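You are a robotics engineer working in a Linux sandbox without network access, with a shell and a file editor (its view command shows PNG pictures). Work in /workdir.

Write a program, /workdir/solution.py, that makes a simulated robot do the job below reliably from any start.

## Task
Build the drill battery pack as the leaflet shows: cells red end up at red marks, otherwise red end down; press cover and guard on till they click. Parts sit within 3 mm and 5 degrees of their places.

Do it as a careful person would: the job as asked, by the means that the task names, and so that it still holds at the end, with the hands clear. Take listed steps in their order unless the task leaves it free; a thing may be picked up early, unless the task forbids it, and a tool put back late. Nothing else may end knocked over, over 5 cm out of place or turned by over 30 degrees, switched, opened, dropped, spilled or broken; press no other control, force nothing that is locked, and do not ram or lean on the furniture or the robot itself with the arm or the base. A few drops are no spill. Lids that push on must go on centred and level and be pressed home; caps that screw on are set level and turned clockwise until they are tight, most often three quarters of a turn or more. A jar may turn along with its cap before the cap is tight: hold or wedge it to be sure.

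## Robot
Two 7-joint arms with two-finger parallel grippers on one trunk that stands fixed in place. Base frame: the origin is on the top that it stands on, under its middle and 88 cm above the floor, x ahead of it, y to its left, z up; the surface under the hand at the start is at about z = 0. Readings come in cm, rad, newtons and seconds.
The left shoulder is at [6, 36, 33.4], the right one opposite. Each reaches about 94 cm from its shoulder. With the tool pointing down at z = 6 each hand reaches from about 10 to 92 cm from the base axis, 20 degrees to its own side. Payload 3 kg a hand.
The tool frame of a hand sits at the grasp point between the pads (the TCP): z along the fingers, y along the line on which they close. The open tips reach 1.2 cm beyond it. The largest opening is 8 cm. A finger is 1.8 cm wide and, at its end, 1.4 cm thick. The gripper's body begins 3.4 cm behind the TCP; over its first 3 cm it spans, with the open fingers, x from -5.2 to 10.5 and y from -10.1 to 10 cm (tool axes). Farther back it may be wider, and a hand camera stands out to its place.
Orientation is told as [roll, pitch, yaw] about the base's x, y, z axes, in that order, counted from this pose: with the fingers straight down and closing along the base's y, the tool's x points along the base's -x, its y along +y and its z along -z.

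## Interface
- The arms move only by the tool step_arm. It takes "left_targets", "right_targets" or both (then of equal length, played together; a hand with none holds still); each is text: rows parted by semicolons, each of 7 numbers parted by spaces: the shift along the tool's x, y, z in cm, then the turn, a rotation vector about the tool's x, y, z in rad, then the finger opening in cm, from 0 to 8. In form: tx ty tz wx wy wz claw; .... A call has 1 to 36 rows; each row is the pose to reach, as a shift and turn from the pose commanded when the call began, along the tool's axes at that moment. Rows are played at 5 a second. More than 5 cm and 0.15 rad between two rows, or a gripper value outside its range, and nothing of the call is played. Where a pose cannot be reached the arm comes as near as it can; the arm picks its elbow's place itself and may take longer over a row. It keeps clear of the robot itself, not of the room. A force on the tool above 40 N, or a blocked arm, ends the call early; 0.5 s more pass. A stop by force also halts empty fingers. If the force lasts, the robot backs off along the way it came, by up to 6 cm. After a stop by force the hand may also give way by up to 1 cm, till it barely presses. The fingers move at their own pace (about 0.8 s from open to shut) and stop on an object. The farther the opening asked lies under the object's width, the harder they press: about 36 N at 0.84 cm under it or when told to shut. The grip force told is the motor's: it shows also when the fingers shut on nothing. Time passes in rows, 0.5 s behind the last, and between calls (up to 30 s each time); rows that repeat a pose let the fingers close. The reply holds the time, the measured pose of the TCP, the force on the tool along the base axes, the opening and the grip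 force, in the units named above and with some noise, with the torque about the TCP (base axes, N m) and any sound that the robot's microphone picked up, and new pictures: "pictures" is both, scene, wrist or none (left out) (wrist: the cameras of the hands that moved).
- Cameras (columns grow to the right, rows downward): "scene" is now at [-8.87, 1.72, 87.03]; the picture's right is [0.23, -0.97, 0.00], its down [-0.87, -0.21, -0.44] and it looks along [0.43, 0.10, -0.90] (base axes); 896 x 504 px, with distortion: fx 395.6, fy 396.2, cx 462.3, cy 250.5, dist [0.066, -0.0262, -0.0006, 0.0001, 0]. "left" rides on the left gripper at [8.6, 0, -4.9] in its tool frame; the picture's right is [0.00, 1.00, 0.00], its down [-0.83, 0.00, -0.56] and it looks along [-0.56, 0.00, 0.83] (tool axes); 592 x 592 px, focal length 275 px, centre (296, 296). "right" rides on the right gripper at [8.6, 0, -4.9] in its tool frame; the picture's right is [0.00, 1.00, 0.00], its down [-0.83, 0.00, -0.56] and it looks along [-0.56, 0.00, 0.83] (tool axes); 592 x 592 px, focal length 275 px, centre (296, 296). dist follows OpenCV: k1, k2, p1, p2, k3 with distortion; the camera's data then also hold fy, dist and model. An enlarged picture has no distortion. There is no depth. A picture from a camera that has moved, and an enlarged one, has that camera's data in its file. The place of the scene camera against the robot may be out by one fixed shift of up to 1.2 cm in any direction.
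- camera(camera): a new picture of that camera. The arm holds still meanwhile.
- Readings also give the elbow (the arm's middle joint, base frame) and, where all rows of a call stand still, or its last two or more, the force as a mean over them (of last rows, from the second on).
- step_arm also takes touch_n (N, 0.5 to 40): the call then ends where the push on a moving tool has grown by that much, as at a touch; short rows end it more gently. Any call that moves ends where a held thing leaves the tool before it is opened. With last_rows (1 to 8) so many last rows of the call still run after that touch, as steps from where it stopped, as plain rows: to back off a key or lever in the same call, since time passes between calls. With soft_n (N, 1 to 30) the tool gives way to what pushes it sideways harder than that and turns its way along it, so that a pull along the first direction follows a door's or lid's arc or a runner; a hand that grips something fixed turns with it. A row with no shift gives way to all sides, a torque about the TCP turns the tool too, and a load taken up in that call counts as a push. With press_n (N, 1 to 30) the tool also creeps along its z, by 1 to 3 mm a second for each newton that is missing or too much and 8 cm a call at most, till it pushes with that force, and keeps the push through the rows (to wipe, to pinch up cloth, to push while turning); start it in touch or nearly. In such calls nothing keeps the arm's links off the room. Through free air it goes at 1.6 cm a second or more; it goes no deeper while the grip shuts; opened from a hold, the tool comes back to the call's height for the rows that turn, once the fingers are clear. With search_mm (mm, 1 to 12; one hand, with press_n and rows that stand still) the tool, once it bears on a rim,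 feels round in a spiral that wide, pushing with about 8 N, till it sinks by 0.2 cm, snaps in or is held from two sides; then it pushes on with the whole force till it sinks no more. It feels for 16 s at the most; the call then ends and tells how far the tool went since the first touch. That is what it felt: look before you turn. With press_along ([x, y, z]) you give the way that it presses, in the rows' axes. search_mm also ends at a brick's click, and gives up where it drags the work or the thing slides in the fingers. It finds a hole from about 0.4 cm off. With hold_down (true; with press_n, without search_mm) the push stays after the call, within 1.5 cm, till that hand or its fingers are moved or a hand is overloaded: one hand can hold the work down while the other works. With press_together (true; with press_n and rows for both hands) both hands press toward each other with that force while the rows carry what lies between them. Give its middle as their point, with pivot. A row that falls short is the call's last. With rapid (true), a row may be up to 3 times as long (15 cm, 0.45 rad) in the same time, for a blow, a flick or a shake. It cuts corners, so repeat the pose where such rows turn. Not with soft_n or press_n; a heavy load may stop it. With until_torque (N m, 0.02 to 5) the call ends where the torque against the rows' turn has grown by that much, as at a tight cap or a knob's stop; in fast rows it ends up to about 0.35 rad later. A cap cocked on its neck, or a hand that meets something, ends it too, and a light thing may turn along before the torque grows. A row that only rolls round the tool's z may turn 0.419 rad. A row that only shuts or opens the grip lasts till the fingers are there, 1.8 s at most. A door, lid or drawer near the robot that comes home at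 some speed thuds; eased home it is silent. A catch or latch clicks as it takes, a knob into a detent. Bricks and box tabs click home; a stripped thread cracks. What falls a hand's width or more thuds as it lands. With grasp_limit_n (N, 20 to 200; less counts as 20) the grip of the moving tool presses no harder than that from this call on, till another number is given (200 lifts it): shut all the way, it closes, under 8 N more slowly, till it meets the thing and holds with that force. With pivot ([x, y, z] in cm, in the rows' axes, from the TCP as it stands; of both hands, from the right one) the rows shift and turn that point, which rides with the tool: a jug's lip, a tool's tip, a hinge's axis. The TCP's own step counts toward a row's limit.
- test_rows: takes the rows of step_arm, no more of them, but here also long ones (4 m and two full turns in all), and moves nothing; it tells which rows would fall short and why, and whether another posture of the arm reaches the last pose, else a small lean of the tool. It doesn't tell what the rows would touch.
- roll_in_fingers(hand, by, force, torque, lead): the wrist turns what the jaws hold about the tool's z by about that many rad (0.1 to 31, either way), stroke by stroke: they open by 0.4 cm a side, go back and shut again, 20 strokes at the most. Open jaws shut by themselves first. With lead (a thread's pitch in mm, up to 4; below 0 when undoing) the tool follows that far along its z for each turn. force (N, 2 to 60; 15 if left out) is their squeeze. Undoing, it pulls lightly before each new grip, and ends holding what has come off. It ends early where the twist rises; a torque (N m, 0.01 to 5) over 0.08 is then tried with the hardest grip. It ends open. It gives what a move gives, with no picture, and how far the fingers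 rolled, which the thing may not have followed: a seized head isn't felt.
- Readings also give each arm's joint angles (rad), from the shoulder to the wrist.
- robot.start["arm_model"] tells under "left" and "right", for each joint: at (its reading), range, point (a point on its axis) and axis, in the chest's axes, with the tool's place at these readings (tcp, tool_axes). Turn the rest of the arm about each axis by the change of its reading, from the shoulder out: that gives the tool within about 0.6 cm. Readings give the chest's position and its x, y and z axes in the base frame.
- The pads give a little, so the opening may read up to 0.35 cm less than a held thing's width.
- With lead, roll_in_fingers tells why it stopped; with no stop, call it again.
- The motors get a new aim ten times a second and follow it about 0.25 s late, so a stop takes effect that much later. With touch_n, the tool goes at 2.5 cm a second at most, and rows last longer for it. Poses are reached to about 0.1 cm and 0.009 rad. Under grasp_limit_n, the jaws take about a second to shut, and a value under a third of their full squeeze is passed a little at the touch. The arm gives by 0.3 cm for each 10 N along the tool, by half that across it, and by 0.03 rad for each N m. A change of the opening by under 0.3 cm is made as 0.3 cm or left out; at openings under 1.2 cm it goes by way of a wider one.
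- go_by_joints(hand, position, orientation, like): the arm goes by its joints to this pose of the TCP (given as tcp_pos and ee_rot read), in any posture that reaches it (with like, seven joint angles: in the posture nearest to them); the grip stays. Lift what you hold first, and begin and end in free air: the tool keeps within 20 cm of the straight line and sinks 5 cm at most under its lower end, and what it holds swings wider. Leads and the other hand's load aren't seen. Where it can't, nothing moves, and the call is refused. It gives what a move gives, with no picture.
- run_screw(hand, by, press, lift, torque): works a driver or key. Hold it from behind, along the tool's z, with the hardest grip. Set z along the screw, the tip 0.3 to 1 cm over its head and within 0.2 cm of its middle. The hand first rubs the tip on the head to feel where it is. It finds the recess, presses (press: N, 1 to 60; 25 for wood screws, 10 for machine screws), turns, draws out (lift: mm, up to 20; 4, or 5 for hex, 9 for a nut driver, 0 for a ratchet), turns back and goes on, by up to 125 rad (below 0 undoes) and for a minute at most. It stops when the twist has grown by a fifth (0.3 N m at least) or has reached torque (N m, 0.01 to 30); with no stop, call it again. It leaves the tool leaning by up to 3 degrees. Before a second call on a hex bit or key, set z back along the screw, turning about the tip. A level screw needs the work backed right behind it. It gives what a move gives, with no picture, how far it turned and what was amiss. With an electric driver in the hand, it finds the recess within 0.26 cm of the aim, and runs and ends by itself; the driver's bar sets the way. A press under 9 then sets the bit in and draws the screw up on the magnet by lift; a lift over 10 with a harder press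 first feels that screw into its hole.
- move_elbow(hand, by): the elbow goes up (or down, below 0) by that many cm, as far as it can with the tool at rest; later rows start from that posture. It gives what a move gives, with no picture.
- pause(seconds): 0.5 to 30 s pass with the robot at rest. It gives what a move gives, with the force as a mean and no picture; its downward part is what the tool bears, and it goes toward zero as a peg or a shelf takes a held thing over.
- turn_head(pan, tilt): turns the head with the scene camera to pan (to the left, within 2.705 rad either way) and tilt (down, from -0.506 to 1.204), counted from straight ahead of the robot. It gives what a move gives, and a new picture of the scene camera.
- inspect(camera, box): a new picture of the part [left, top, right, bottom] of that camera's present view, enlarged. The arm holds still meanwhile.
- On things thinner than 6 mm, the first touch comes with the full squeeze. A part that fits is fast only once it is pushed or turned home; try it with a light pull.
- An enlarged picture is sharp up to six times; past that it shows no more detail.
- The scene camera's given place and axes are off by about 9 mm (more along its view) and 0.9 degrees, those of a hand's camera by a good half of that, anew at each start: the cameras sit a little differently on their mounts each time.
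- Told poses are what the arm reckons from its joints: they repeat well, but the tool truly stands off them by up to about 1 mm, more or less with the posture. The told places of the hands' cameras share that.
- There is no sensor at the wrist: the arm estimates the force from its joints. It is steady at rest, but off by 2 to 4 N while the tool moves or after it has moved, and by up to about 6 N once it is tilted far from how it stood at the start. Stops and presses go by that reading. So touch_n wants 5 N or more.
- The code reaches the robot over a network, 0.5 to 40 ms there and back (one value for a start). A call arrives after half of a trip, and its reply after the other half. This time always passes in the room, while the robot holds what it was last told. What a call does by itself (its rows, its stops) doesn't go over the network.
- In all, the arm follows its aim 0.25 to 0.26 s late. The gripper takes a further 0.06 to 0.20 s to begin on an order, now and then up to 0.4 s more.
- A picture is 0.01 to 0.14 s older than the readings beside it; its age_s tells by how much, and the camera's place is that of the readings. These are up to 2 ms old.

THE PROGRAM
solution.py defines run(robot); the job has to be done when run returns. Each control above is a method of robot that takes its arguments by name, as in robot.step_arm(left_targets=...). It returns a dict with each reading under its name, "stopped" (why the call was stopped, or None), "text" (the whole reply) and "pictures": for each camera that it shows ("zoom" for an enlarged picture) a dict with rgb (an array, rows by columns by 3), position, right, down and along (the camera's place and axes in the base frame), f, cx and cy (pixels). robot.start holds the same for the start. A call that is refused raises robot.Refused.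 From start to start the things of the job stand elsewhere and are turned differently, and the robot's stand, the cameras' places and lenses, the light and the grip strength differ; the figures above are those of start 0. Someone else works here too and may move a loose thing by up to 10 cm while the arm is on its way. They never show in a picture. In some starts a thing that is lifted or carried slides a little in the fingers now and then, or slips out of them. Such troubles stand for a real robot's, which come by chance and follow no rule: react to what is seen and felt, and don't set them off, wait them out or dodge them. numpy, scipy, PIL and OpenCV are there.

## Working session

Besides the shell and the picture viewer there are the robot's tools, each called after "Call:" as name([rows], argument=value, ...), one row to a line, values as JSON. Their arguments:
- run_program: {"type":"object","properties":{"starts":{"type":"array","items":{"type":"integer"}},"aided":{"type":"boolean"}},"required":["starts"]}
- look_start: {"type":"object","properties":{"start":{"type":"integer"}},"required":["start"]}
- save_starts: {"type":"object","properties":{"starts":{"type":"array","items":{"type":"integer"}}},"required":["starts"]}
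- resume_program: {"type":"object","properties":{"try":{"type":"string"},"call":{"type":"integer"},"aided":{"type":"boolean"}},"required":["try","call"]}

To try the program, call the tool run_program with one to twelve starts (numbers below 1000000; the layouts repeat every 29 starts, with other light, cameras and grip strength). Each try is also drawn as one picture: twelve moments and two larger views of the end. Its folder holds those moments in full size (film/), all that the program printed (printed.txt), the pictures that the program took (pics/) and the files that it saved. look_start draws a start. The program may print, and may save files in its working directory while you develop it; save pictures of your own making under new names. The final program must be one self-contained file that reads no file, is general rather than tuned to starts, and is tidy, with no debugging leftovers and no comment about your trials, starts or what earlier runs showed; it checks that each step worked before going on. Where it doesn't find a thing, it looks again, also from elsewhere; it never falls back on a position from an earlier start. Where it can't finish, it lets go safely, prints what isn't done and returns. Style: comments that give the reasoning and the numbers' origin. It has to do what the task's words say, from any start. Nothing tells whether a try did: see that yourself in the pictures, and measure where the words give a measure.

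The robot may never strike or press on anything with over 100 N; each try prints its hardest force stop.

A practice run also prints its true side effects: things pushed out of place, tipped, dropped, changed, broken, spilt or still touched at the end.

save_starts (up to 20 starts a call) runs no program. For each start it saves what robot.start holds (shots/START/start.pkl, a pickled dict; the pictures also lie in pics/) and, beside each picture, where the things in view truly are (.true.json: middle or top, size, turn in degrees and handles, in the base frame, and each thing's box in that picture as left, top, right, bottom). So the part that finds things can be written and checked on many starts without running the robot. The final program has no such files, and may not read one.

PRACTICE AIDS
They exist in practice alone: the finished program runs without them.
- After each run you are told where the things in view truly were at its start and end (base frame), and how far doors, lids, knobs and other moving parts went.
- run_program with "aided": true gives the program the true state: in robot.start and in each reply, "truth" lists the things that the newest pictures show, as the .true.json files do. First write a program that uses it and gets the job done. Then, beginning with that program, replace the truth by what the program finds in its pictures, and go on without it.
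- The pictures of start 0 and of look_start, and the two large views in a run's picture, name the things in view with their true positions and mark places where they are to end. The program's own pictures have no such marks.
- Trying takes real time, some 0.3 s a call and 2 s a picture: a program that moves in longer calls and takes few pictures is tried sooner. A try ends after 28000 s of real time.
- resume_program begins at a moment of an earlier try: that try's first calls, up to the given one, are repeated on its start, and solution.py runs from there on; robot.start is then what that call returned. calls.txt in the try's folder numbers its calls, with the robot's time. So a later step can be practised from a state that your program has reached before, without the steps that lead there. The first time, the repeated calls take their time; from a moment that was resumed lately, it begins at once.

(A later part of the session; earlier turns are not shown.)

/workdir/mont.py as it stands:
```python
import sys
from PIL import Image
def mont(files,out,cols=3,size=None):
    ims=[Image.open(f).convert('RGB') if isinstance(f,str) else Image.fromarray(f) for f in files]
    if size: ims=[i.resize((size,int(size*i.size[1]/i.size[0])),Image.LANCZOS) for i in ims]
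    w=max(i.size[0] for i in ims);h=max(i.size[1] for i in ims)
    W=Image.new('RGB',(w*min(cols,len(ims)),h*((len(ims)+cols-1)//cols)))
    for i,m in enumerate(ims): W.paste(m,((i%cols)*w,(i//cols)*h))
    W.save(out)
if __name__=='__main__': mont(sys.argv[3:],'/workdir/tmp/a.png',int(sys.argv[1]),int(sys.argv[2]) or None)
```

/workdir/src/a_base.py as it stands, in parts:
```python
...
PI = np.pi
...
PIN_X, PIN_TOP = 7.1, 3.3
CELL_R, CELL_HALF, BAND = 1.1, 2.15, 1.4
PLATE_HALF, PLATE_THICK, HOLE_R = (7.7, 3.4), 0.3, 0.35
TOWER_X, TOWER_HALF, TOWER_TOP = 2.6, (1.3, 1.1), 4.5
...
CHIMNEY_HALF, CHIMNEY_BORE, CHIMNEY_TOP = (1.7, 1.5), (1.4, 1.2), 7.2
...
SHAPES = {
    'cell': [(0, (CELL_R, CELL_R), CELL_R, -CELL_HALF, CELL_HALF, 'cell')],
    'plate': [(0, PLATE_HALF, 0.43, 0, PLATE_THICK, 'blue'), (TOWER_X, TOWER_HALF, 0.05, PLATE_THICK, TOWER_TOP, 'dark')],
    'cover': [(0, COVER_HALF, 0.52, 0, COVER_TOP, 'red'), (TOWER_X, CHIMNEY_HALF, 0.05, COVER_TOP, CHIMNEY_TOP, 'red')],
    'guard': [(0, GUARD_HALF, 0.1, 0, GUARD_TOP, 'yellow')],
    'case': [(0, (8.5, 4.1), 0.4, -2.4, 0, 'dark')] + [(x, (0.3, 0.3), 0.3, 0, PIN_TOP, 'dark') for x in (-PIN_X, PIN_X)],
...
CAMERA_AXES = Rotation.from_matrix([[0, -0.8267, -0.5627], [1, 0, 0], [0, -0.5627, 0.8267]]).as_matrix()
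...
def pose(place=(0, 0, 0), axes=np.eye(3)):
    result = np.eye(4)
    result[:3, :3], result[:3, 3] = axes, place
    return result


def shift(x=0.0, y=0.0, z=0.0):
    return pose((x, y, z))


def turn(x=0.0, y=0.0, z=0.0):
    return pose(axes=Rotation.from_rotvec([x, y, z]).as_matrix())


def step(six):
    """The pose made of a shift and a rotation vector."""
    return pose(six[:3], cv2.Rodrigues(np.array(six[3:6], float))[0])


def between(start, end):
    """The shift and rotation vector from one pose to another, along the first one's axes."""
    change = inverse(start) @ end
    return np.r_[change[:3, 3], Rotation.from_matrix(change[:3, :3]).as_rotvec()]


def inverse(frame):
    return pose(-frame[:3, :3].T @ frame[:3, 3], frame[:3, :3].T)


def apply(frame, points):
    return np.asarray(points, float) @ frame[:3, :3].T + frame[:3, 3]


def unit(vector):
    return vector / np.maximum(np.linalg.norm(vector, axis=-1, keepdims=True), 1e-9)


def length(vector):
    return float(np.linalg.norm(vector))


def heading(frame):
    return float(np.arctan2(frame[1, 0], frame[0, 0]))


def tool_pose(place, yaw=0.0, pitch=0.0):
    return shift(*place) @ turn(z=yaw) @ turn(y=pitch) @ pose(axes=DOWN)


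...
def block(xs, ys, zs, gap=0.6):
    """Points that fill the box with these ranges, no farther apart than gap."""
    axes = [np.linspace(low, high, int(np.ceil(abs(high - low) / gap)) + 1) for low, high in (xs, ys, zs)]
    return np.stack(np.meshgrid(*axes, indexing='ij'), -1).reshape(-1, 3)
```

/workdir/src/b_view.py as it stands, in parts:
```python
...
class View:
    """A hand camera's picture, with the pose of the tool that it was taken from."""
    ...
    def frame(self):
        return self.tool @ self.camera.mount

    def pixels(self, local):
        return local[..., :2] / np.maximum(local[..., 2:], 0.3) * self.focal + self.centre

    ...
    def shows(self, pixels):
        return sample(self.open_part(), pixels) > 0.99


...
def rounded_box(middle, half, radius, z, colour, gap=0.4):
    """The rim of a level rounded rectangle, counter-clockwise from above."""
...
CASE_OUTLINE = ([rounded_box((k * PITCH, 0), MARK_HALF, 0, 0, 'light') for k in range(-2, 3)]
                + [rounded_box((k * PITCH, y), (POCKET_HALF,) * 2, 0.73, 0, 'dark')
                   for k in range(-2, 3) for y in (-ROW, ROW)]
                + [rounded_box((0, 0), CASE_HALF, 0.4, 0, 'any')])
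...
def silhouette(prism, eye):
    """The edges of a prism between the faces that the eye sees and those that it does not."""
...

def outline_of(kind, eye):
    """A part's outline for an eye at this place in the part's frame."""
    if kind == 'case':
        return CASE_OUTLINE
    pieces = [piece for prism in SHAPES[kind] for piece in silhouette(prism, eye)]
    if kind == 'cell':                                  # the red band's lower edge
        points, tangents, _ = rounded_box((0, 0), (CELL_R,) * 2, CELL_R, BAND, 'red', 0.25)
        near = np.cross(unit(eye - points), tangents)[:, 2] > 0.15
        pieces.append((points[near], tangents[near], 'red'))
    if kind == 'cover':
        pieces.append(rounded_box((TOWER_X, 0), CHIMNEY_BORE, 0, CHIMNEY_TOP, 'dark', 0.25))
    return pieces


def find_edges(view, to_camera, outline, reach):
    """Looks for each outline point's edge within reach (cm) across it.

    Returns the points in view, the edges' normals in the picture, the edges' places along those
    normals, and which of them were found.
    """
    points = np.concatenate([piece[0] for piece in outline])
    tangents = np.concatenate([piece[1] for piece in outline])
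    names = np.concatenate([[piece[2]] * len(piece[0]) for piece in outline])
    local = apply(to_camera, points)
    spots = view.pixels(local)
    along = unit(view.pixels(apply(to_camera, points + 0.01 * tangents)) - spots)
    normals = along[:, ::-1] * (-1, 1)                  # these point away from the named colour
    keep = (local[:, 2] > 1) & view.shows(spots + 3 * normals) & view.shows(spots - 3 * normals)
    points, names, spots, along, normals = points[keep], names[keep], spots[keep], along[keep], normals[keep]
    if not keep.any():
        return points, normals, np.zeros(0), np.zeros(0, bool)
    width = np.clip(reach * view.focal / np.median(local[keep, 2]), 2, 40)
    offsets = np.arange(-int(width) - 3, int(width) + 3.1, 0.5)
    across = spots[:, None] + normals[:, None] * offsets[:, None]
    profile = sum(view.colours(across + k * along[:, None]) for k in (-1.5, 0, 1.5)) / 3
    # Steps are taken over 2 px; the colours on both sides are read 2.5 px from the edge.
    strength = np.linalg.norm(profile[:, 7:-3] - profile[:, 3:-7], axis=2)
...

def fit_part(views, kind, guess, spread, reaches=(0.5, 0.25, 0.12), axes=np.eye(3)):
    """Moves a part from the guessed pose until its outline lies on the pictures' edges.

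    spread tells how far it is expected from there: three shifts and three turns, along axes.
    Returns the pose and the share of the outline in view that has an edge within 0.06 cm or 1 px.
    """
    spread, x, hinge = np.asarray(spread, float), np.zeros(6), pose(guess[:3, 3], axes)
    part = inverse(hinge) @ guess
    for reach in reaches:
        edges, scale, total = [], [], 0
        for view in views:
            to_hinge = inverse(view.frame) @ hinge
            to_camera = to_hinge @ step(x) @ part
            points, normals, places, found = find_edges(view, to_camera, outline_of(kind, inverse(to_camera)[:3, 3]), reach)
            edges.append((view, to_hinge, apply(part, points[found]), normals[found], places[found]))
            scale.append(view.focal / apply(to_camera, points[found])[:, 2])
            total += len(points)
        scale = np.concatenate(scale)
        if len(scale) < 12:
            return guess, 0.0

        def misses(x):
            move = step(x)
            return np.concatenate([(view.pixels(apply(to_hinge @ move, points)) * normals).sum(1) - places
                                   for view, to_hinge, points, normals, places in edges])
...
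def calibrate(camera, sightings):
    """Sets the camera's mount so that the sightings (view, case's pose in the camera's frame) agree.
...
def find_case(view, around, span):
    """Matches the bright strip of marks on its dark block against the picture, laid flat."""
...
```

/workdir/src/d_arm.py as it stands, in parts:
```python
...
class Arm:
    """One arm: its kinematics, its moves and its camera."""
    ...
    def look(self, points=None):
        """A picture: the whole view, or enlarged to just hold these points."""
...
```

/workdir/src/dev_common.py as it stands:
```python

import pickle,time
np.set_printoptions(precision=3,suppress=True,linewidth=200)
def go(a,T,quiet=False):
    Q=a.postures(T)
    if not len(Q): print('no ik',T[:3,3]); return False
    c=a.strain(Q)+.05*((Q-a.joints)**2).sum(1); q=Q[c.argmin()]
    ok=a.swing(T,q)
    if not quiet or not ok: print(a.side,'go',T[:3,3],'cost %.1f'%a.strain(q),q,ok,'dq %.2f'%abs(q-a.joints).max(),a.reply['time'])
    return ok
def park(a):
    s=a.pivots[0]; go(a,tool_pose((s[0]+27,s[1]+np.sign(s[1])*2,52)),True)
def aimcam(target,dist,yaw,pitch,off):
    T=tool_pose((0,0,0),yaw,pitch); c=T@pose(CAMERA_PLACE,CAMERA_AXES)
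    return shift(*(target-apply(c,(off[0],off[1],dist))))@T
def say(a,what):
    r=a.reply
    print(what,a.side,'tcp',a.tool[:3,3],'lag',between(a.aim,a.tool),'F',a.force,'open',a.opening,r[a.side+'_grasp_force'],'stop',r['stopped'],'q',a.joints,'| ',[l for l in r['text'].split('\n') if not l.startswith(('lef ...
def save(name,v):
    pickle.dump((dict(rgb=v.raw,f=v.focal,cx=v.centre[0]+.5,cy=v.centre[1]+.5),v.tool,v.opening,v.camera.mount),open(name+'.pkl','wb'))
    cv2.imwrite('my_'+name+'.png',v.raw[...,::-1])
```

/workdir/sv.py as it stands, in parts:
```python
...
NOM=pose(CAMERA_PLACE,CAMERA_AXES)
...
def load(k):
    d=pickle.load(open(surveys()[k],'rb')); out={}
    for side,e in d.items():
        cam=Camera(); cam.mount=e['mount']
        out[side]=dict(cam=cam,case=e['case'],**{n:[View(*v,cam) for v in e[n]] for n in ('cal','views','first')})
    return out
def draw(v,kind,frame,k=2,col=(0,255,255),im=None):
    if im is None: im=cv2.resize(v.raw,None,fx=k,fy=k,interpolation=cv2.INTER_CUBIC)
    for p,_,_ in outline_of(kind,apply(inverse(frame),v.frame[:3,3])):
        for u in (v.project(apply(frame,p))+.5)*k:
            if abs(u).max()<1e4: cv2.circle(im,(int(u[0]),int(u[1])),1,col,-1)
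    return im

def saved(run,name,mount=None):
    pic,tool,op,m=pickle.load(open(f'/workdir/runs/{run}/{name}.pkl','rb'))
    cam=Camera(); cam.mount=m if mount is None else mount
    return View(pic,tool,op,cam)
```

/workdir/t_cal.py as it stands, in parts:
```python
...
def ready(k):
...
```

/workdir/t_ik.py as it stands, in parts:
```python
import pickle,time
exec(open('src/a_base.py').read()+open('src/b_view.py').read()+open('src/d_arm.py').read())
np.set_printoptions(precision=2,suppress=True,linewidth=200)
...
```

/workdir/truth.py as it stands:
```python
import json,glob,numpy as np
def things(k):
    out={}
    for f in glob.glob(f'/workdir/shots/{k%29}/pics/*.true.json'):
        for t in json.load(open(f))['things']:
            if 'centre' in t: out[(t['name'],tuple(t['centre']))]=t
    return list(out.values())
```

View /workdir/start0/pics/000_scene.png

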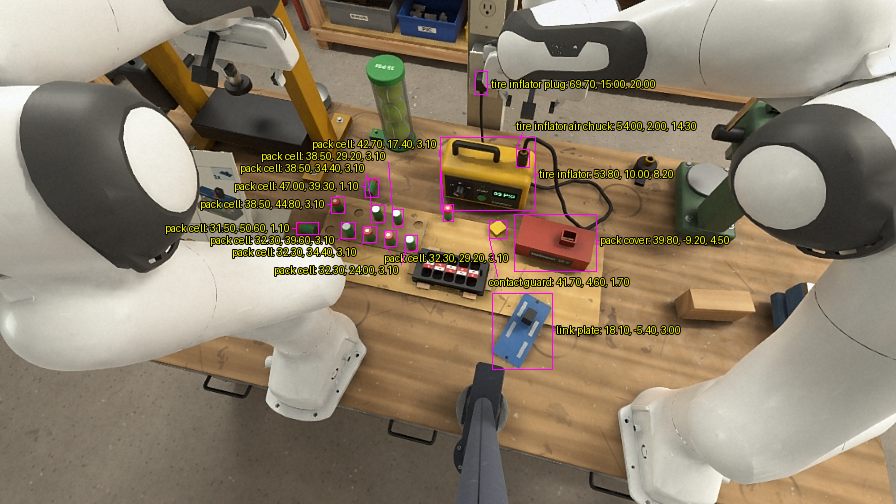

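```bash
cd /workdir && cat > tmp/v.py <<'E'
from t_cal import *
S,wide=ready(8)
print(len(wide))
for v in wide: print(v.tool[:3,3], v.frame[:3,3], v.frame[:3,2])
mont([v.raw for v in wide],'tmp/a.png',4,480)
E
python tmp/v.py 2>&1 | tail -20 || true; PYTHONPATH=. python tmp/v.py
```

```text
10
[60.88  8.77 32.11] [52.775  8.959 36.909] [ 0.552 -0.005 -0.834]
[36.01  1.99 29.97] [29.676  2.168 36.943] [ 0.282 -0.005 -0.96 ]
[40.79 20.97 29.97] [48.394 20.815 35.53 ] [-0.468  0.002 -0.884]
[39.36  2.98 30.02] [47.452  2.777 34.84 ] [-0.549  0.008 -0.836]
[ 37.76 -16.03  29.95] [ 45.867 -16.249  34.744] [-0.552  0.008 -0.834]
[44.   52.96 36.09] [35.331 52.981 40.397] [ 0.56   0.003 -0.829]
[37.82 13.98 27.96] [31.502 14.045 35.294] [ 0.194 -0.002 -0.981]
[36.8  36.01 35.96] [30.49  36.025 43.301] [ 0.193  0.001 -0.981]
[40.81 32.03 33.94] [49.017 31.986 39.073] [-0.476 -0.001 -0.879]
[37.82 42.06 37.96] [42.346 48.235 43.884] [-0.227 -0.312 -0.922]Traceback (most recent call last):
  File "/workdir/tmp/v.py", line 1, in <module>
    from t_cal import *
  File "/workdir/t_cal.py", line 1, in <module>
    from sv import *
  File "/workdir/sv.py", line 2, in <module>
    exec(''.join(open(f).read() for f in sorted(glob.glob('/workdir/src/[a-e]_*.py'))))
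    ~~~~^^^^^^^^^^^^^^^^^^^^^^^^^^^^^^^^^^^^^^^^^^^^^^^^^^^^^^^^^^^^^^^^^^^^^^^^^^^^^^^
  File "<string>", line 8, in <module>
ModuleNotFoundError: No module named 'cv2'
```

View /workdir/tmp/a.png

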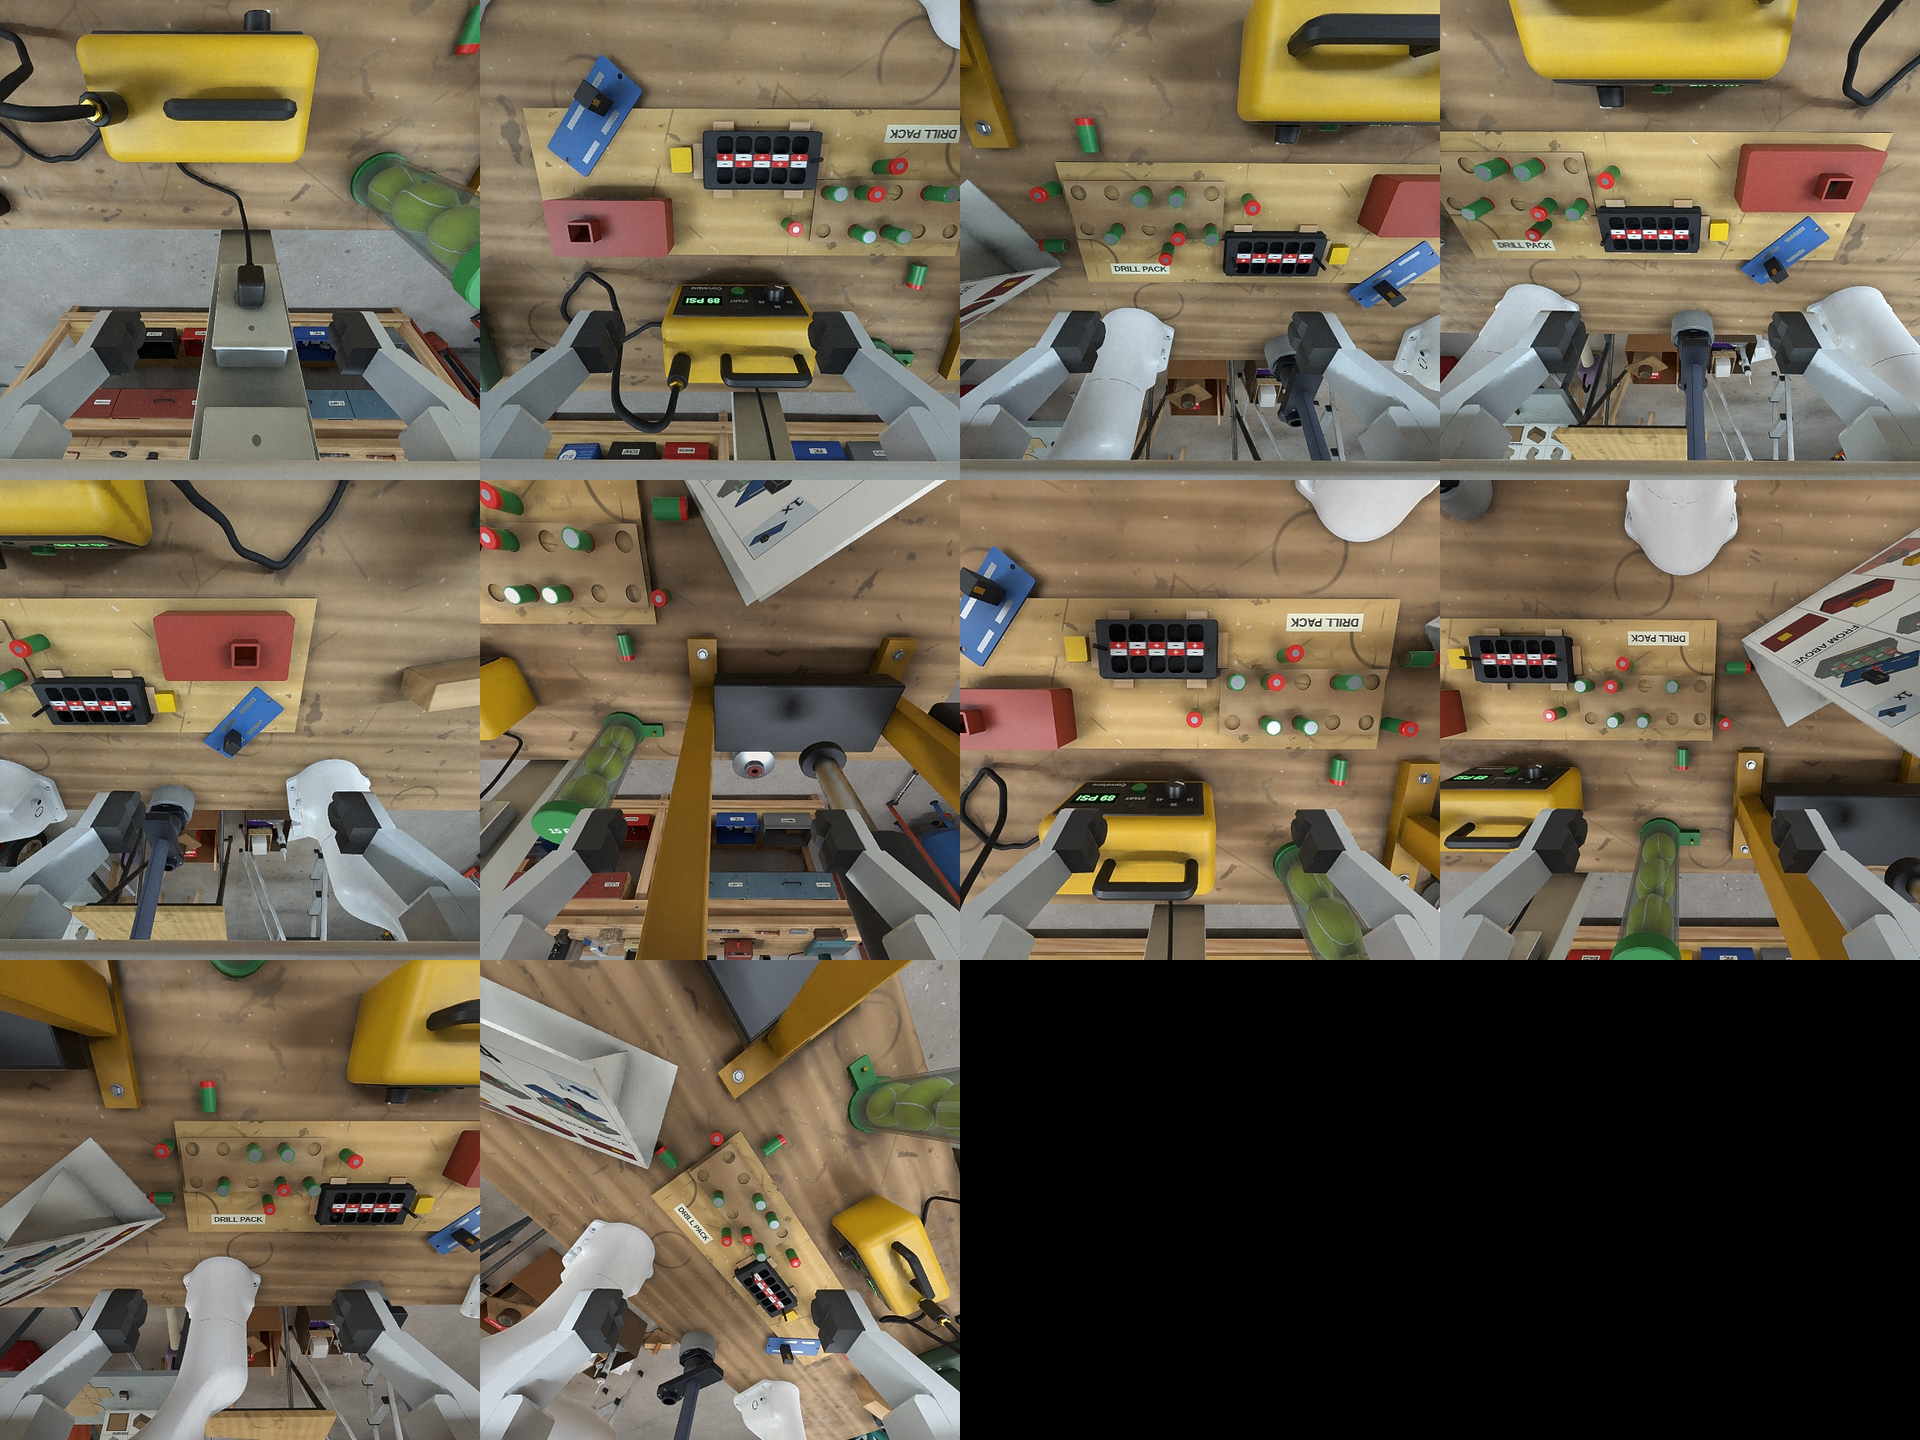

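```bash
cd /workdir && echo $PYTHONPATH; cat > tmp/l.py <<'E'
from truth import *
for k in range(29):
    T=things(k)
    cells=[t for t in T if t['name']=='pack cell']
    o={t['name']:t for t in T}
    f=lambda t:'(%.0f,%.0f,%.1f y%d t%d)'%(*t['centre'],t['yaw'],t['tilt'])
    loose=[t for t in cells if not (abs(t['centre'][0]-32.3)<.15 or abs(t['centre'][0]-38.5)<.15) or t['tilt'] not in (0,180)]
    print(k,len(cells),'P',f(o['link plate']) if 'link plate' in o else '','C',f(o['pack cover']) if 'pack cover' in o else '','G',f(o['contact guard']) if 'contact guard' in o else '','I%.0f'%o['tire inflator']['centre'][1] if 'tire inflator' in o else '',' '.join(f(t) for t in loose))
E
python tmp/l.py
```

```text
0 10 P (18,-5,3.0 y-19 t5) C (40,-9,4.5 y-94 t0) G (42,5,1.7 y141 t0) I10 (32,51,1.1 y177 t90) (47,39,1.1 y91 t90) (43,17,3.1 y23 t0)
1 10 P (21,-15,3.2 y59 t0) C (39,-18,4.5 y-95 t0) G (21,29,1.7 y-88 t0) I5 (44,44,2.2 y-126 t0) (43,37,3.1 y66 t0) (41,16,3.1 y-123 t0)
2 10 P (22,-9,3.2 y-164 t0) C (37,-9,4.5 y-90 t0) G (24,41,1.7 y108 t0)  (29,45,3.1 y-98 t0) (47,46,1.1 y90 t90) (43,38,3.1 y-40 t0) (46,15,1.1 y89 t90)
3 10 P (23,-16,3.2 y88 t0) C (38,-6,4.5 y83 t0) G (44,14,1.3 y-65 t15)  (36,20,3.1 y-80 t0)
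4 10 P (22,-11,3.2 y17 t0) C (37,-9,4.5 y-90 t0) G (35,18,1.7 y53 t0)  (29,35,3.1 y-135 t0) (29,28,3.1 y154 t0) (44,37,2.2 y171 t0) (37,13,3.1 y-93 t0)
5 10 P (23,-11,3.2 y-169 t0) C (37,-9,4.5 y-90 t0) G (45,45,1.2 y-77 t21) I10 (28,44,3.1 y72 t0) (43,40,3.1 y-98 t0) (41,17,3.1 y-155 t0)
6 10 P (20,-7,3.1 y87 t13) C (40,-11,4.5 y88 t0) G (43,21,1.7 y87 t0)  (29,46,3.1 y121 t0) (42,46,3.1 y-89 t0) (38,17,3.1 y5 t0)
7 10 P (20,-15,3.1 y158 t6) C (39,-18,4.5 y92 t0) G (24,17,1.7 y2 t0)  (46,20,1.1 y93 t90)
8 10 P (22,-16,3.2 y140 t0) C (37,-14,4.5 y-90 t0) G (28,-4,1.7 y-178 t0)  (29,46,1.1 y1 t90) (28,26,3.1 y23 t0) (39,44,2.2 y-10 t0) (47,37,1.1 y-90 t90) (37,13,3.1 y35 t0)
9 10 P (20,-11,3.2 y-122 t8) C (37,-9,4.5 y-90 t0) G (44,39,1.3 y-91 t27) I10 (38,52,1.1 y176 t90) (35,19,3.1 y-26 t0)
10 10 P (24,-12,3.2 y10 t0) C (40,-22,4.5 y96 t0) G (42,-8,1.7 y-86 t0)  (31,42,1.1 y-1 t90) (29,23,3.1 y93 t0) (29,18,3.1 y67 t0) (42,36,3.1 y53 t0) (42,31,3.1 y-115 t0) (46,14,1.1 y90 t90)
11 10 P (24,-12,3.2 y-107 t0) C (37,-13,4.5 y98 t0) G (36,1,1.7 y-9 t0)  (34,47,1.1 y-3 t90) (29,30,3.1 y-122 t0) (36,12,3.1 y-56 t0)
12 10 P (20,-7,3.2 y-25 t0) C (37,-9,4.5 y-90 t0) G (36,19,1.7 y-110 t0) I10 (29,34,3.1 y-150 t0) (46,41,1.1 y-90 t90) (42,16,3.1 y-66 t0)
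13 10 P (24,-12,3.2 y136 t0) C (37,-9,4.5 y-90 t0) G (43,17,1.7 y-65 t0) I10 (30,51,1.1 y0 t90) (37,52,1.1 y-1 t90) (44,41,2.2 y-47 t0)
14 10 P (19,-11,3.0 y-26 t5) C (37,-9,4.5 y-90 t0) G (20,30,1.6 y32 t24) I10 (29,49,2.2 y60 t0) (29,34,3.1 y131 t0) (36,49,2.2 y-100 t0) (46,42,1.1 y88 t90) (40,18,3.1 y-55 t0)
15 10 P (22,-8,3.2 y114 t0) C (36,-11,4.5 y-87 t0) G (23,28,1.7 y-75 t0)  (29,44,3.1 y1 t0) (46,42,1.1 y-91 t90) (36,14,3.1 y178 t0)
16 10 P (22,-16,3.2 y126 t0) C (37,-9,4.5 y-90 t0) G (23,0,1.7 y170 t0)  (30,49,2.2 y-75 t0) (40,16,3.1 y126 t0)
17 10 P (23,-8,3.2 y167 t0) C (37,-9,4.5 y-90 t0) G (37,6,1.7 y156 t0) I10 (28,46,3.1 y10 t0) (28,34,3.1 y33 t0) (29,30,3.1 y169 t0) (42,44,3.1 y-122 t0) (44,39,2.2 y143 t0) (36,16,3.1 y-68 t0)
18 10 P (24,-13,3.2 y54 t0) C (37,-14,4.5 y-90 t0) G (22,32,1.7 y-159 t0) I5 (29,40,3.1 y-148 t0) (29,28,3.1 y-17 t0) (42,40,3.1 y170 t0) (46,33,1.1 y90 t90) (41,11,3.1 y42 t0)
19 10 P (22,-12,3.2 y119 t0) C (38,-5,4.5 y93 t0) G (22,37,1.7 y123 t0) I10 (37,52,1.1 y-178 t90) (44,39,2.2 y74 t0) (35,17,3.1 y-108 t0)
20 10 P (22,-10,3.2 y-34 t0) C (37,-9,4.5 y-90 t0) G (44,15,1.3 y-33 t15) I10 (29,36,3.1 y129 t0) (37,49,2.2 y109 t0) (46,41,1.1 y91 t90) (46,24,1.1 y-90 t90)
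21 10 P (26,-9,3.2 y-90 t0) C (37,-9,4.5 y-90 t0) G (36,13,1.7 y-75 t0) I10 (29,46,3.1 y-27 t0) (28,26,3.1 y-114 t0) (37,49,2.2 y-168 t0)
22 10 P (24,-4,3.2 y33 t0) C (37,-9,4.5 y-90 t0) G (43,9,1.7 y60 t0)  (36,49,2.2 y142 t0) (35,17,3.1 y157 t0)
23 10 P (20,-11,3.1 y-140 t6) C (39,-6,4.5 y-78 t0) G (41,14,1.7 y110 t0)  (30,49,2.2 y-66 t0) (28,31,3.1 y84 t0) (36,49,2.2 y-134 t0) (44,21,2.2 y-39 t0)
24 10 P (22,-16,3.2 y-167 t0) C (39,-19,4.5 y103 t0) G (36,2,1.7 y140 t0)  (38,39,2.2 y-8 t0) (44,29,2.2 y-170 t0) (43,14,3.1 y-155 t0)
25 10 P (21,-11,3.2 y-132 t7) C (37,-9,4.5 y-90 t0) G (36,9,1.7 y-61 t0) I10 (37,49,2.2 y-85 t0)
26 10 P (22,-7,3.2 y-153 t0) C (37,-17,4.5 y101 t0) G (24,26,1.7 y68 t0) I10 (43,45,3.1 y-131 t0) (44,36,2.2 y-136 t0) (45,15,1.1 y-86 t90)
27 10 P (19,-8,3.0 y-43 t6) C (37,-9,4.5 y-90 t0) G (19,28,1.2 y86 t21) I10 (42,40,3.1 y-135 t0) (40,17,3.1 y3 t0)
28 10 P (19,-11,3.0 y33 t5) C (37,-9,4.5 y-90 t0) G (20,31,1.5 y29 t23) I10 (40,21,3.1 y-53 t0)
```

```bash
cd /workdir && cat > tmp/v.py <<'E'
from sv import *
ims=[]
for r,n in (('011_start2','in1b'),('011_start2','in2b'),('011_start2','hover1'),('011_start2','ho_r')):
    v=saved(r,n); print(n,v.raw.shape,v.focal,v.centre,v.tool[:3,3],v.opening); ims.append(v.raw)
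mont(ims,'tmp/a.png',2,800)
E
python tmp/v.py; grep -n "near\|rest\|down" runs/011_start2/printed.txt | cut -c1-220
```

```text
in1b (592, 592, 3) 615.8 [248.4 -11.7] [29.93 18.25  7.42] 2.15
in2b (592, 592, 3) 615.8 [248.4 -11.7] [29.88 12.94  7.35] 2.13
hover1 (592, 592, 3) 274.6 [295.5 295.5] [32.31 23.97  9.05] 3.59
ho_r (592, 592, 3) 274.6 [295.5 295.5] [33.98 -4.3  26.  ] 3.55
9:near right tcp [29.93 18.25  7.42] lag [ 0.008 -0.038 -0.02   0.002  0.002 -0.002] F [ 0.3  1.2 -1.3] open 2.15 38.0 stop None q [ 1.091  0.536  0.063  2.049 -0.065  0.56  -0.375] |  ["right joints allow a turn about t
10:down right tcp [29.93 18.26  5.09] lag [0. 0. 0. 0. 0. 0.] F [0.8 0.2 0.9] open 2.15 38.7 stop stopped in row 8 (right hand): the force on the tool changed by as much as was asked; the commanded pose now lies on the r
11:rest right tcp [29.93 18.25  5.09] lag [0.01 0.   0.   0.   0.   0.  ] F [0.9 0.1 0.6] open 2.15 39.6 stop None q [ 1.091  0.588  0.061  2.037 -0.073  0.52  -0.368] |  ["right joints allow a turn about the tool's z of
28:near right tcp [29.88 12.94  7.35] lag [0.037 0.018 0.05  0.002 0.    0.003] F [ 0.9 -1.1  0.5] open 2.13 39.5 stop None q [ 1.091  0.438  0.024  2.232 -0.026  0.471 -0.433] |  ["right joints allow a turn about the to
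29:down right tcp [29.94 12.97  5.12] lag [0. 0. 0. 0. 0. 0.] F [1.8 0.1 1. ] open 2.13 39.3 stop stopped in row 8 (right hand): the force on the tool changed by as much as was asked; the commanded pose now lies on the r
30:rest right tcp [29.92 12.97  5.12] lag [ 0.     0.02  -0.    -0.002  0.     0.   ] F [1.6 0.2 0.8] open 2.13 38.7 stop None q [ 1.087  0.494  0.026  2.22  -0.033  0.429 -0.429] |  ["right joints allow a turn about the
```

View /workdir/tmp/a.png

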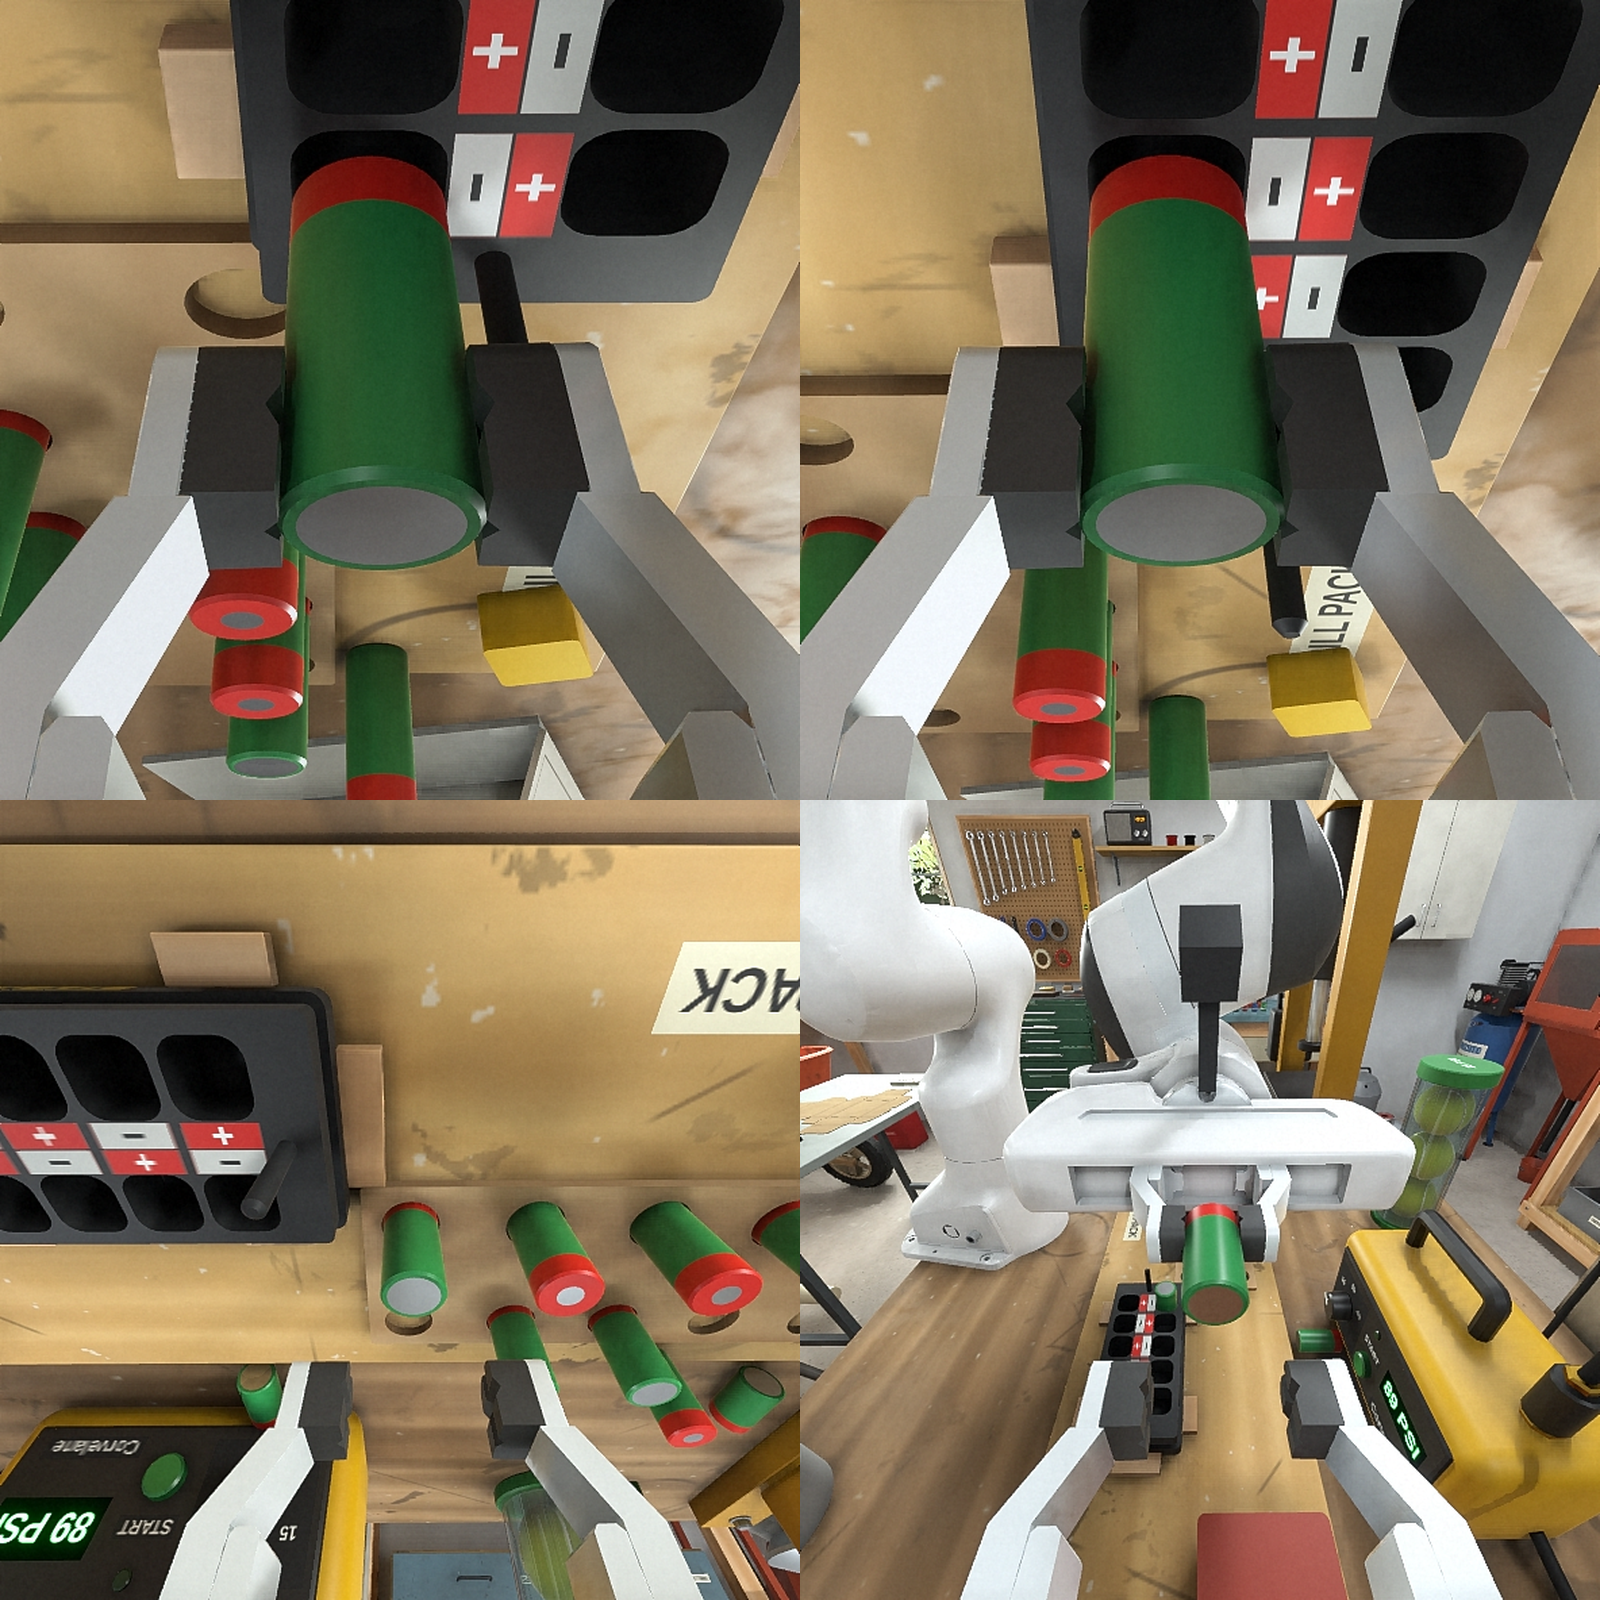

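```bash
cd /workdir && python - <<'E'
import re
s=open('src/b_view.py').read()
old=s[s.index("def outline_of(kind, eye):"):s.index("def find_edges")]
new='''def cell_outline(eye):
    """A cell's bevelled silhouette, the edge of its red band and the contact on the end in view."""
    pieces = silhouette(SHAPES['cell'][0], eye)
    for points, tangents, _ in pieces[:2]:              # of the bevel's two circles the outer one shows
        normals = np.cross(tangents, eye - points)
        narrow = abs(normals[:, 2]) > np.linalg.norm(normals[:, :2], axis=1)
        points *= np.where(narrow[:, None], (1 - BEVEL / CELL_R, 1 - BEVEL / CELL_R, 1), (1, 1, 1 - BEVEL / CELL_HALF))
    points, tangents, _ = rounded_box((0, 0), (CELL_R,) * 2, CELL_R, BAND, 'red', 0.25)
    near = np.cross(unit(eye - points), tangents)[:, 2] > 0.15
    pieces.append((points[near], tangents[near], 'red'))
    end = np.sign(eye[2])
    if abs(eye[2]) - CELL_HALF > 0.3 * length(eye):
        radius = CONTACT_R[int(end > 0)]
        points, tangents, _ = rounded_box((0, 0), (radius,) * 2, radius, end * CELL_HALF, 'cell', 0.25)
        pieces.append((points, -end * tangents, 'cell'))
    return pieces


def outline_of(kind, eye):
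    """A part's outline for an eye at this place in the part's frame."""
    if kind == 'case':
        return CASE_OUTLINE
    if kind == 'cell':
        return cell_outline(eye)
    pieces = [piece for prism in SHAPES[kind] for piece in silhouette(prism, eye)]
    if kind == 'cover':
        pieces.append(rounded_box((TOWER_X, 0), CHIMNEY_BORE, 0, CHIMNEY_TOP, 'dark', 0.25))
    return pieces


'''
s=s.replace(old,new); open('src/b_view.py','w').write(s)
s=open('src/a_base.py').read()
s=s.replace("CELL_R, CELL_HALF, BAND = 1.1, 2.15, 1.4\n","CELL_R, CELL_HALF, BEVEL = 1.1, 2.15, 0.1\nBAND, CONTACT_R = 1.4, (0.88, 0.45)  # where the red starts; the contacts on the green and the red end\n")
open('src/a_base.py','w').write(s)
E
cat > tmp/v.py <<'E'
import sv
from sv import *
case,mount=pickle.load(open('runs/011_start2/case.pkl','rb'))
print(between(NOM,mount),case[:3,3])
data=[]
for n in ('in1b','in2b','grip1'):
    v=saved('011_start2',n); 
    if n=='grip1': g=shift(32.3,24,3.05)@turn(x=PI)
    else: g=shift(*(v.tool[:3,3]-(0,0,1.65)))@turn(x=PI)
    data.append((n,v,g))
v=saved('011_start2','hover1')
data+=[('h',v,shift(32.3,24,3.05)@turn(x=PI)),('h',v,shift(32.3,29.2,3.05)),('h',v,shift(32.3,34.4,3.05))]
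def resid(v,p):
    tc=inverse(v.frame)@p; out=[]
    for piece in sv.outline_of('cell',inverse(tc)[:3,3]):
        if not len(piece[0]): out.append(np.nan); continue
        pts,nor,pl,f=find_edges(v,tc,[piece],.12)
        loc=apply(tc,pts)
        out.append(np.median(((pl-(v.pixels(loc)*nor).sum(1))*loc[:,2]/v.focal)[f]) if f.any() else np.nan)
    return np.array(out)
ims=[]
for n,v,g in data:
    for spread in ([.3,.3,.3,1e-4,1e-4,1e-4],[.3,.3,.3,.1,.1,1e-4]):
        p,sh=fit_part([v],'cell',g,spread,(.3,.15,.1,.08))
        print(n,'%.2f'%sh,p[:3,3]-g[:3,3],p[:3,2],resid(v,p))
    ims.append(draw(v,'cell',p))
mont(ims[:4],'tmp/a.png',2,800)
E
python tmp/v.py
```

```text
[-0.493 -1.099 -0.191 -0.008  0.004  0.003] [27.828 12.975  3.283]
in1b 0.87 [ 0.004 -0.065  0.053] [-0.  0. -1.] [-0.001  0.008  0.003 -0.012  0.086 -0.004]
in1b 0.87 [ 0.004 -0.072  0.058] [-0.005  0.007 -1.   ] [ 0.002  0.004  0.    -0.009  0.084  0.001]
in2b 0.88 [ 0.011 -0.039  0.012] [-0.  0. -1.] [-0.001  0.003  0.003 -0.008  0.084 -0.002]
in2b 0.87 [ 0.011 -0.04   0.014] [-0.001  0.003 -1.   ] [-0.     0.001  0.001 -0.003  0.082  0.001]
grip1 0.58 [ 0.245 -0.028 -0.113] [-0.  0. -1.] [-0.047    nan  0.009  0.012  0.     0.003]
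grip1 0.64 [ 0.262 -0.029 -0.13 ] [-0.006  0.004 -1.   ] [-0.052  0.067  0.013  0.015  0.003  0.002]
h 0.81 [ 0.097 -0.028 -0.026] [ 0.  0. -1.] [-0.061  0.006 -0.003 -0.     0.002 -0.03 ]
h 0.85 [ 0.054 -0.026  0.036] [ 0.03   0.004 -1.   ] [-0.038  0.003 -0.01  -0.004 -0.017 -0.003]
h 0.70 [-0.145 -0.116  0.142] [-0. -0.  1.] [ 0.011 -0.07  -0.008  0.006  0.067  0.005]
h 0.91 [-0.059 -0.063  0.162] [-0.077 -0.048  0.996] [-0.002 -0.005  0.004  0.006  0.008  0.018]
h 0.72 [-0.177 -0.227  0.143] [ 0. -0.  1.] [ 0.006 -0.082 -0.005  0.005  0.079  0.005]
h 0.83 [-0.075 -0.103  0.131] [-0.059 -0.074  0.996] [-0.012 -0.037  0.011  0.015  0.009  0.021]
```

```bash
cd /workdir && python - <<'E'
s=open('src/b_view.py').read()
s=s.replace('''def find_edges(view, to_camera, outline, reach):
    """Looks for each outline point's edge within reach (cm) across it.

    Returns the points in view, the edges' normals in the picture, the edges' places along those
    normals, and which of them were found.
    """
''','''def find_edges(view, frame, kind, reach, floor):
    """Looks for the edge of each outline point above the floor, within reach (cm) across it.

    Returns the points in view, the edges' normals in the picture, the edges' places along those
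    normals, and which of them were found.
    """
    to_camera = inverse(view.frame) @ frame
    outline = outline_of(kind, inverse(to_camera)[:3, 3])
''')
s=s.replace('''    keep = (local[:, 2] > 1) & view.shows(spots + 3 * normals) & view.shows(spots - 3 * normals)
''','''    keep = (local[:, 2] > 1) & (apply(frame, points)[:, 2] > floor)
    keep &= view.shows(spots + 3 * normals) & view.shows(spots - 3 * normals)
''')
s=s.replace("reaches=(0.5, 0.25, 0.12), axes=np.eye(3)):","reaches=(0.5, 0.25, 0.12), axes=np.eye(3), floor=-9.0):")
s=s.replace('''            to_hinge = inverse(view.frame) @ hinge
            to_camera = to_hinge @ step(x) @ part
            points, normals, places, found = find_edges(view, to_camera, outline_of(kind, inverse(to_camera)[:3, 3]), reach)
            edges.append((view, to_hinge, apply(part, points[found]), normals[found], places[found]))
            scale.append(view.focal / apply(to_camera, points[found])[:, 2])
''','''            to_hinge = inverse(view.frame) @ hinge
            points, normals, places, found = find_edges(view, hinge @ step(x) @ part, kind, reach, floor)
            edges.append((view, to_hinge, apply(part, points[found]), normals[found], places[found]))
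            scale.append(view.focal / apply(to_hinge @ step(x) @ part, points[found])[:, 2])
''')
open('src/b_view.py','w').write(s)
s=open('src/a_base.py').read()
s=s.replace("BAND, CONTACT_R = 1.4,","BAND, CONTACT_R = 1.29,")
open('src/a_base.py','w').write(s)
s=open('tmp/v.py').read()
s=s.replace("(.3,.15,.1,.08))","(.3,.15,.1,.08),floor=1.9)").replace(",resid(v,p))",")")
open('tmp/v.py','w').write(s)
E
python tmp/v.py
cat > src/dev_survey.py <<'E'
def run(robot):
    L,R=Arm(robot,'left'),Arm(robot,'right')
    first={}
    for a in (L,R):
        p=robot.start['pictures'][a.side]
        axes = Rotation.from_matrix(np.array([p['right'], p['down'], p['along']]).T).as_matrix()
        first[a.side]=View(p,pose(a.tool[:3,3],axes@CAMERA_AXES.T),8,a.camera)
    go(L,tool_pose((28,58,48)),True)
    go(R,tool_pose((36,2,30),0,.3),True)
    v=R.look(); case=find_case(v,(30,2),32)
    out={}
    for a,s in((R,1),(L,-1)):
        cx,cy=case[:2,3]; views=[]
        if a is L:
            go(R,tool_pose((38,-28,32),PI/2),True)
            go(L,tool_pose((cx+9,cy+28,36),0,.4),True); views.append(L.look())
            go(L,tool_pose((cx+10,cy+6,28),0,.4),True); v=L.look()
        cal=[v]; si=[]
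        def sight(v,span):
            c=find_case(v,case[:2,3],span); p,sh=fit_part([v],'case',c,[1,1,1,.1,.1,.1],(.5,.25,.12,.08))
            si.append((v,inverse(v.frame)@p)); return calibrate(a.camera,si)
        case,err=sight(v,10)
        close=[aimcam(case[:3,3],19,y,p,o) for y,p,o in[(0,.6,(7,-2)),(PI/2,0,(4,-3)),(PI,.0,(0,-3))]] if a is R else [tool_pose((cx+9,cy-5,17),0,.5),tool_pose((cx+6,cy-6,20),-PI/2),tool_pose((cx+7,cy-3,20),-PI)]
        for T in close:
            if go(a,T,True): cal.append(a.look(apply(case,block((-9,9),(-5,5),(0,0),20)))); case,err=sight(cal[-1],10)
        print(a.side,case[:3,3],'%.4f %.3f'%(heading(case),err))
        cx,cy=case[:2,3]
        plan=[(13,13,30,PI,.1),(11.5,-5,30,PI,0),(10,-24,30,PI,0)] if a is R else [(13,24,34,-PI,.1),(10,34,38,-PI*.7,.2)]
        for x,y,z,yaw,pitch in plan:
            if go(a,tool_pose((cx+x,cy+y,z),yaw,pitch),True): views.append(a.look())
        pack=lambda vs:[(dict(rgb=v.raw,f=v.focal,cx=v.centre[0]+.5,cy=v.centre[1]+.5),v.tool,v.opening) for v in vs]
        out[a.side]=dict(case=case,mount=a.camera.mount,cal=pack(cal),views=pack(views),first=pack([first[a.side]]))
    pickle.dump(out,open('survey.pkl','wb'))
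E
cat src/a_base.py src/b_view.py src/d_arm.py src/dev_common.py src/dev_survey.py > solution.py
```

```text
[-0.493 -1.099 -0.191 -0.008  0.004  0.003] [27.828 12.975  3.283]
in1b 0.97 [ 0.003 -0.057  0.049] [-0.  0. -1.]
in1b 0.99 [ 0.004 -0.067  0.056] [-0.004  0.007 -1.   ]
in2b 0.97 [ 0.012 -0.031  0.009] [-0.  0. -1.]
in2b 0.97 [ 0.012 -0.035  0.012] [-0.001  0.003 -1.   ]
grip1 0.55 [ 0.091 -0.049 -0.044] [-0. -0. -1.]
grip1 0.52 [ 0.092 -0.043 -0.072] [-0.018 -0.001 -1.   ]
h 0.92 [-0.037 -0.034  0.065] [ 0.  0. -1.]
h 0.92 [ 0.083 -0.034  0.02 ] [ 0.035 -0.002 -0.999]
h 0.94 [-0.126 -0.104  0.129] [-0. -0.  1.]
h 0.94 [-0.091 -0.077  0.116] [-0.01  -0.012  1.   ]
h 1.00 [-0.128 -0.174  0.11 ] [ 0. -0.  1.]
h 1.00 [-0.118 -0.153  0.102] [ 0.002 -0.007  1.   ]
```

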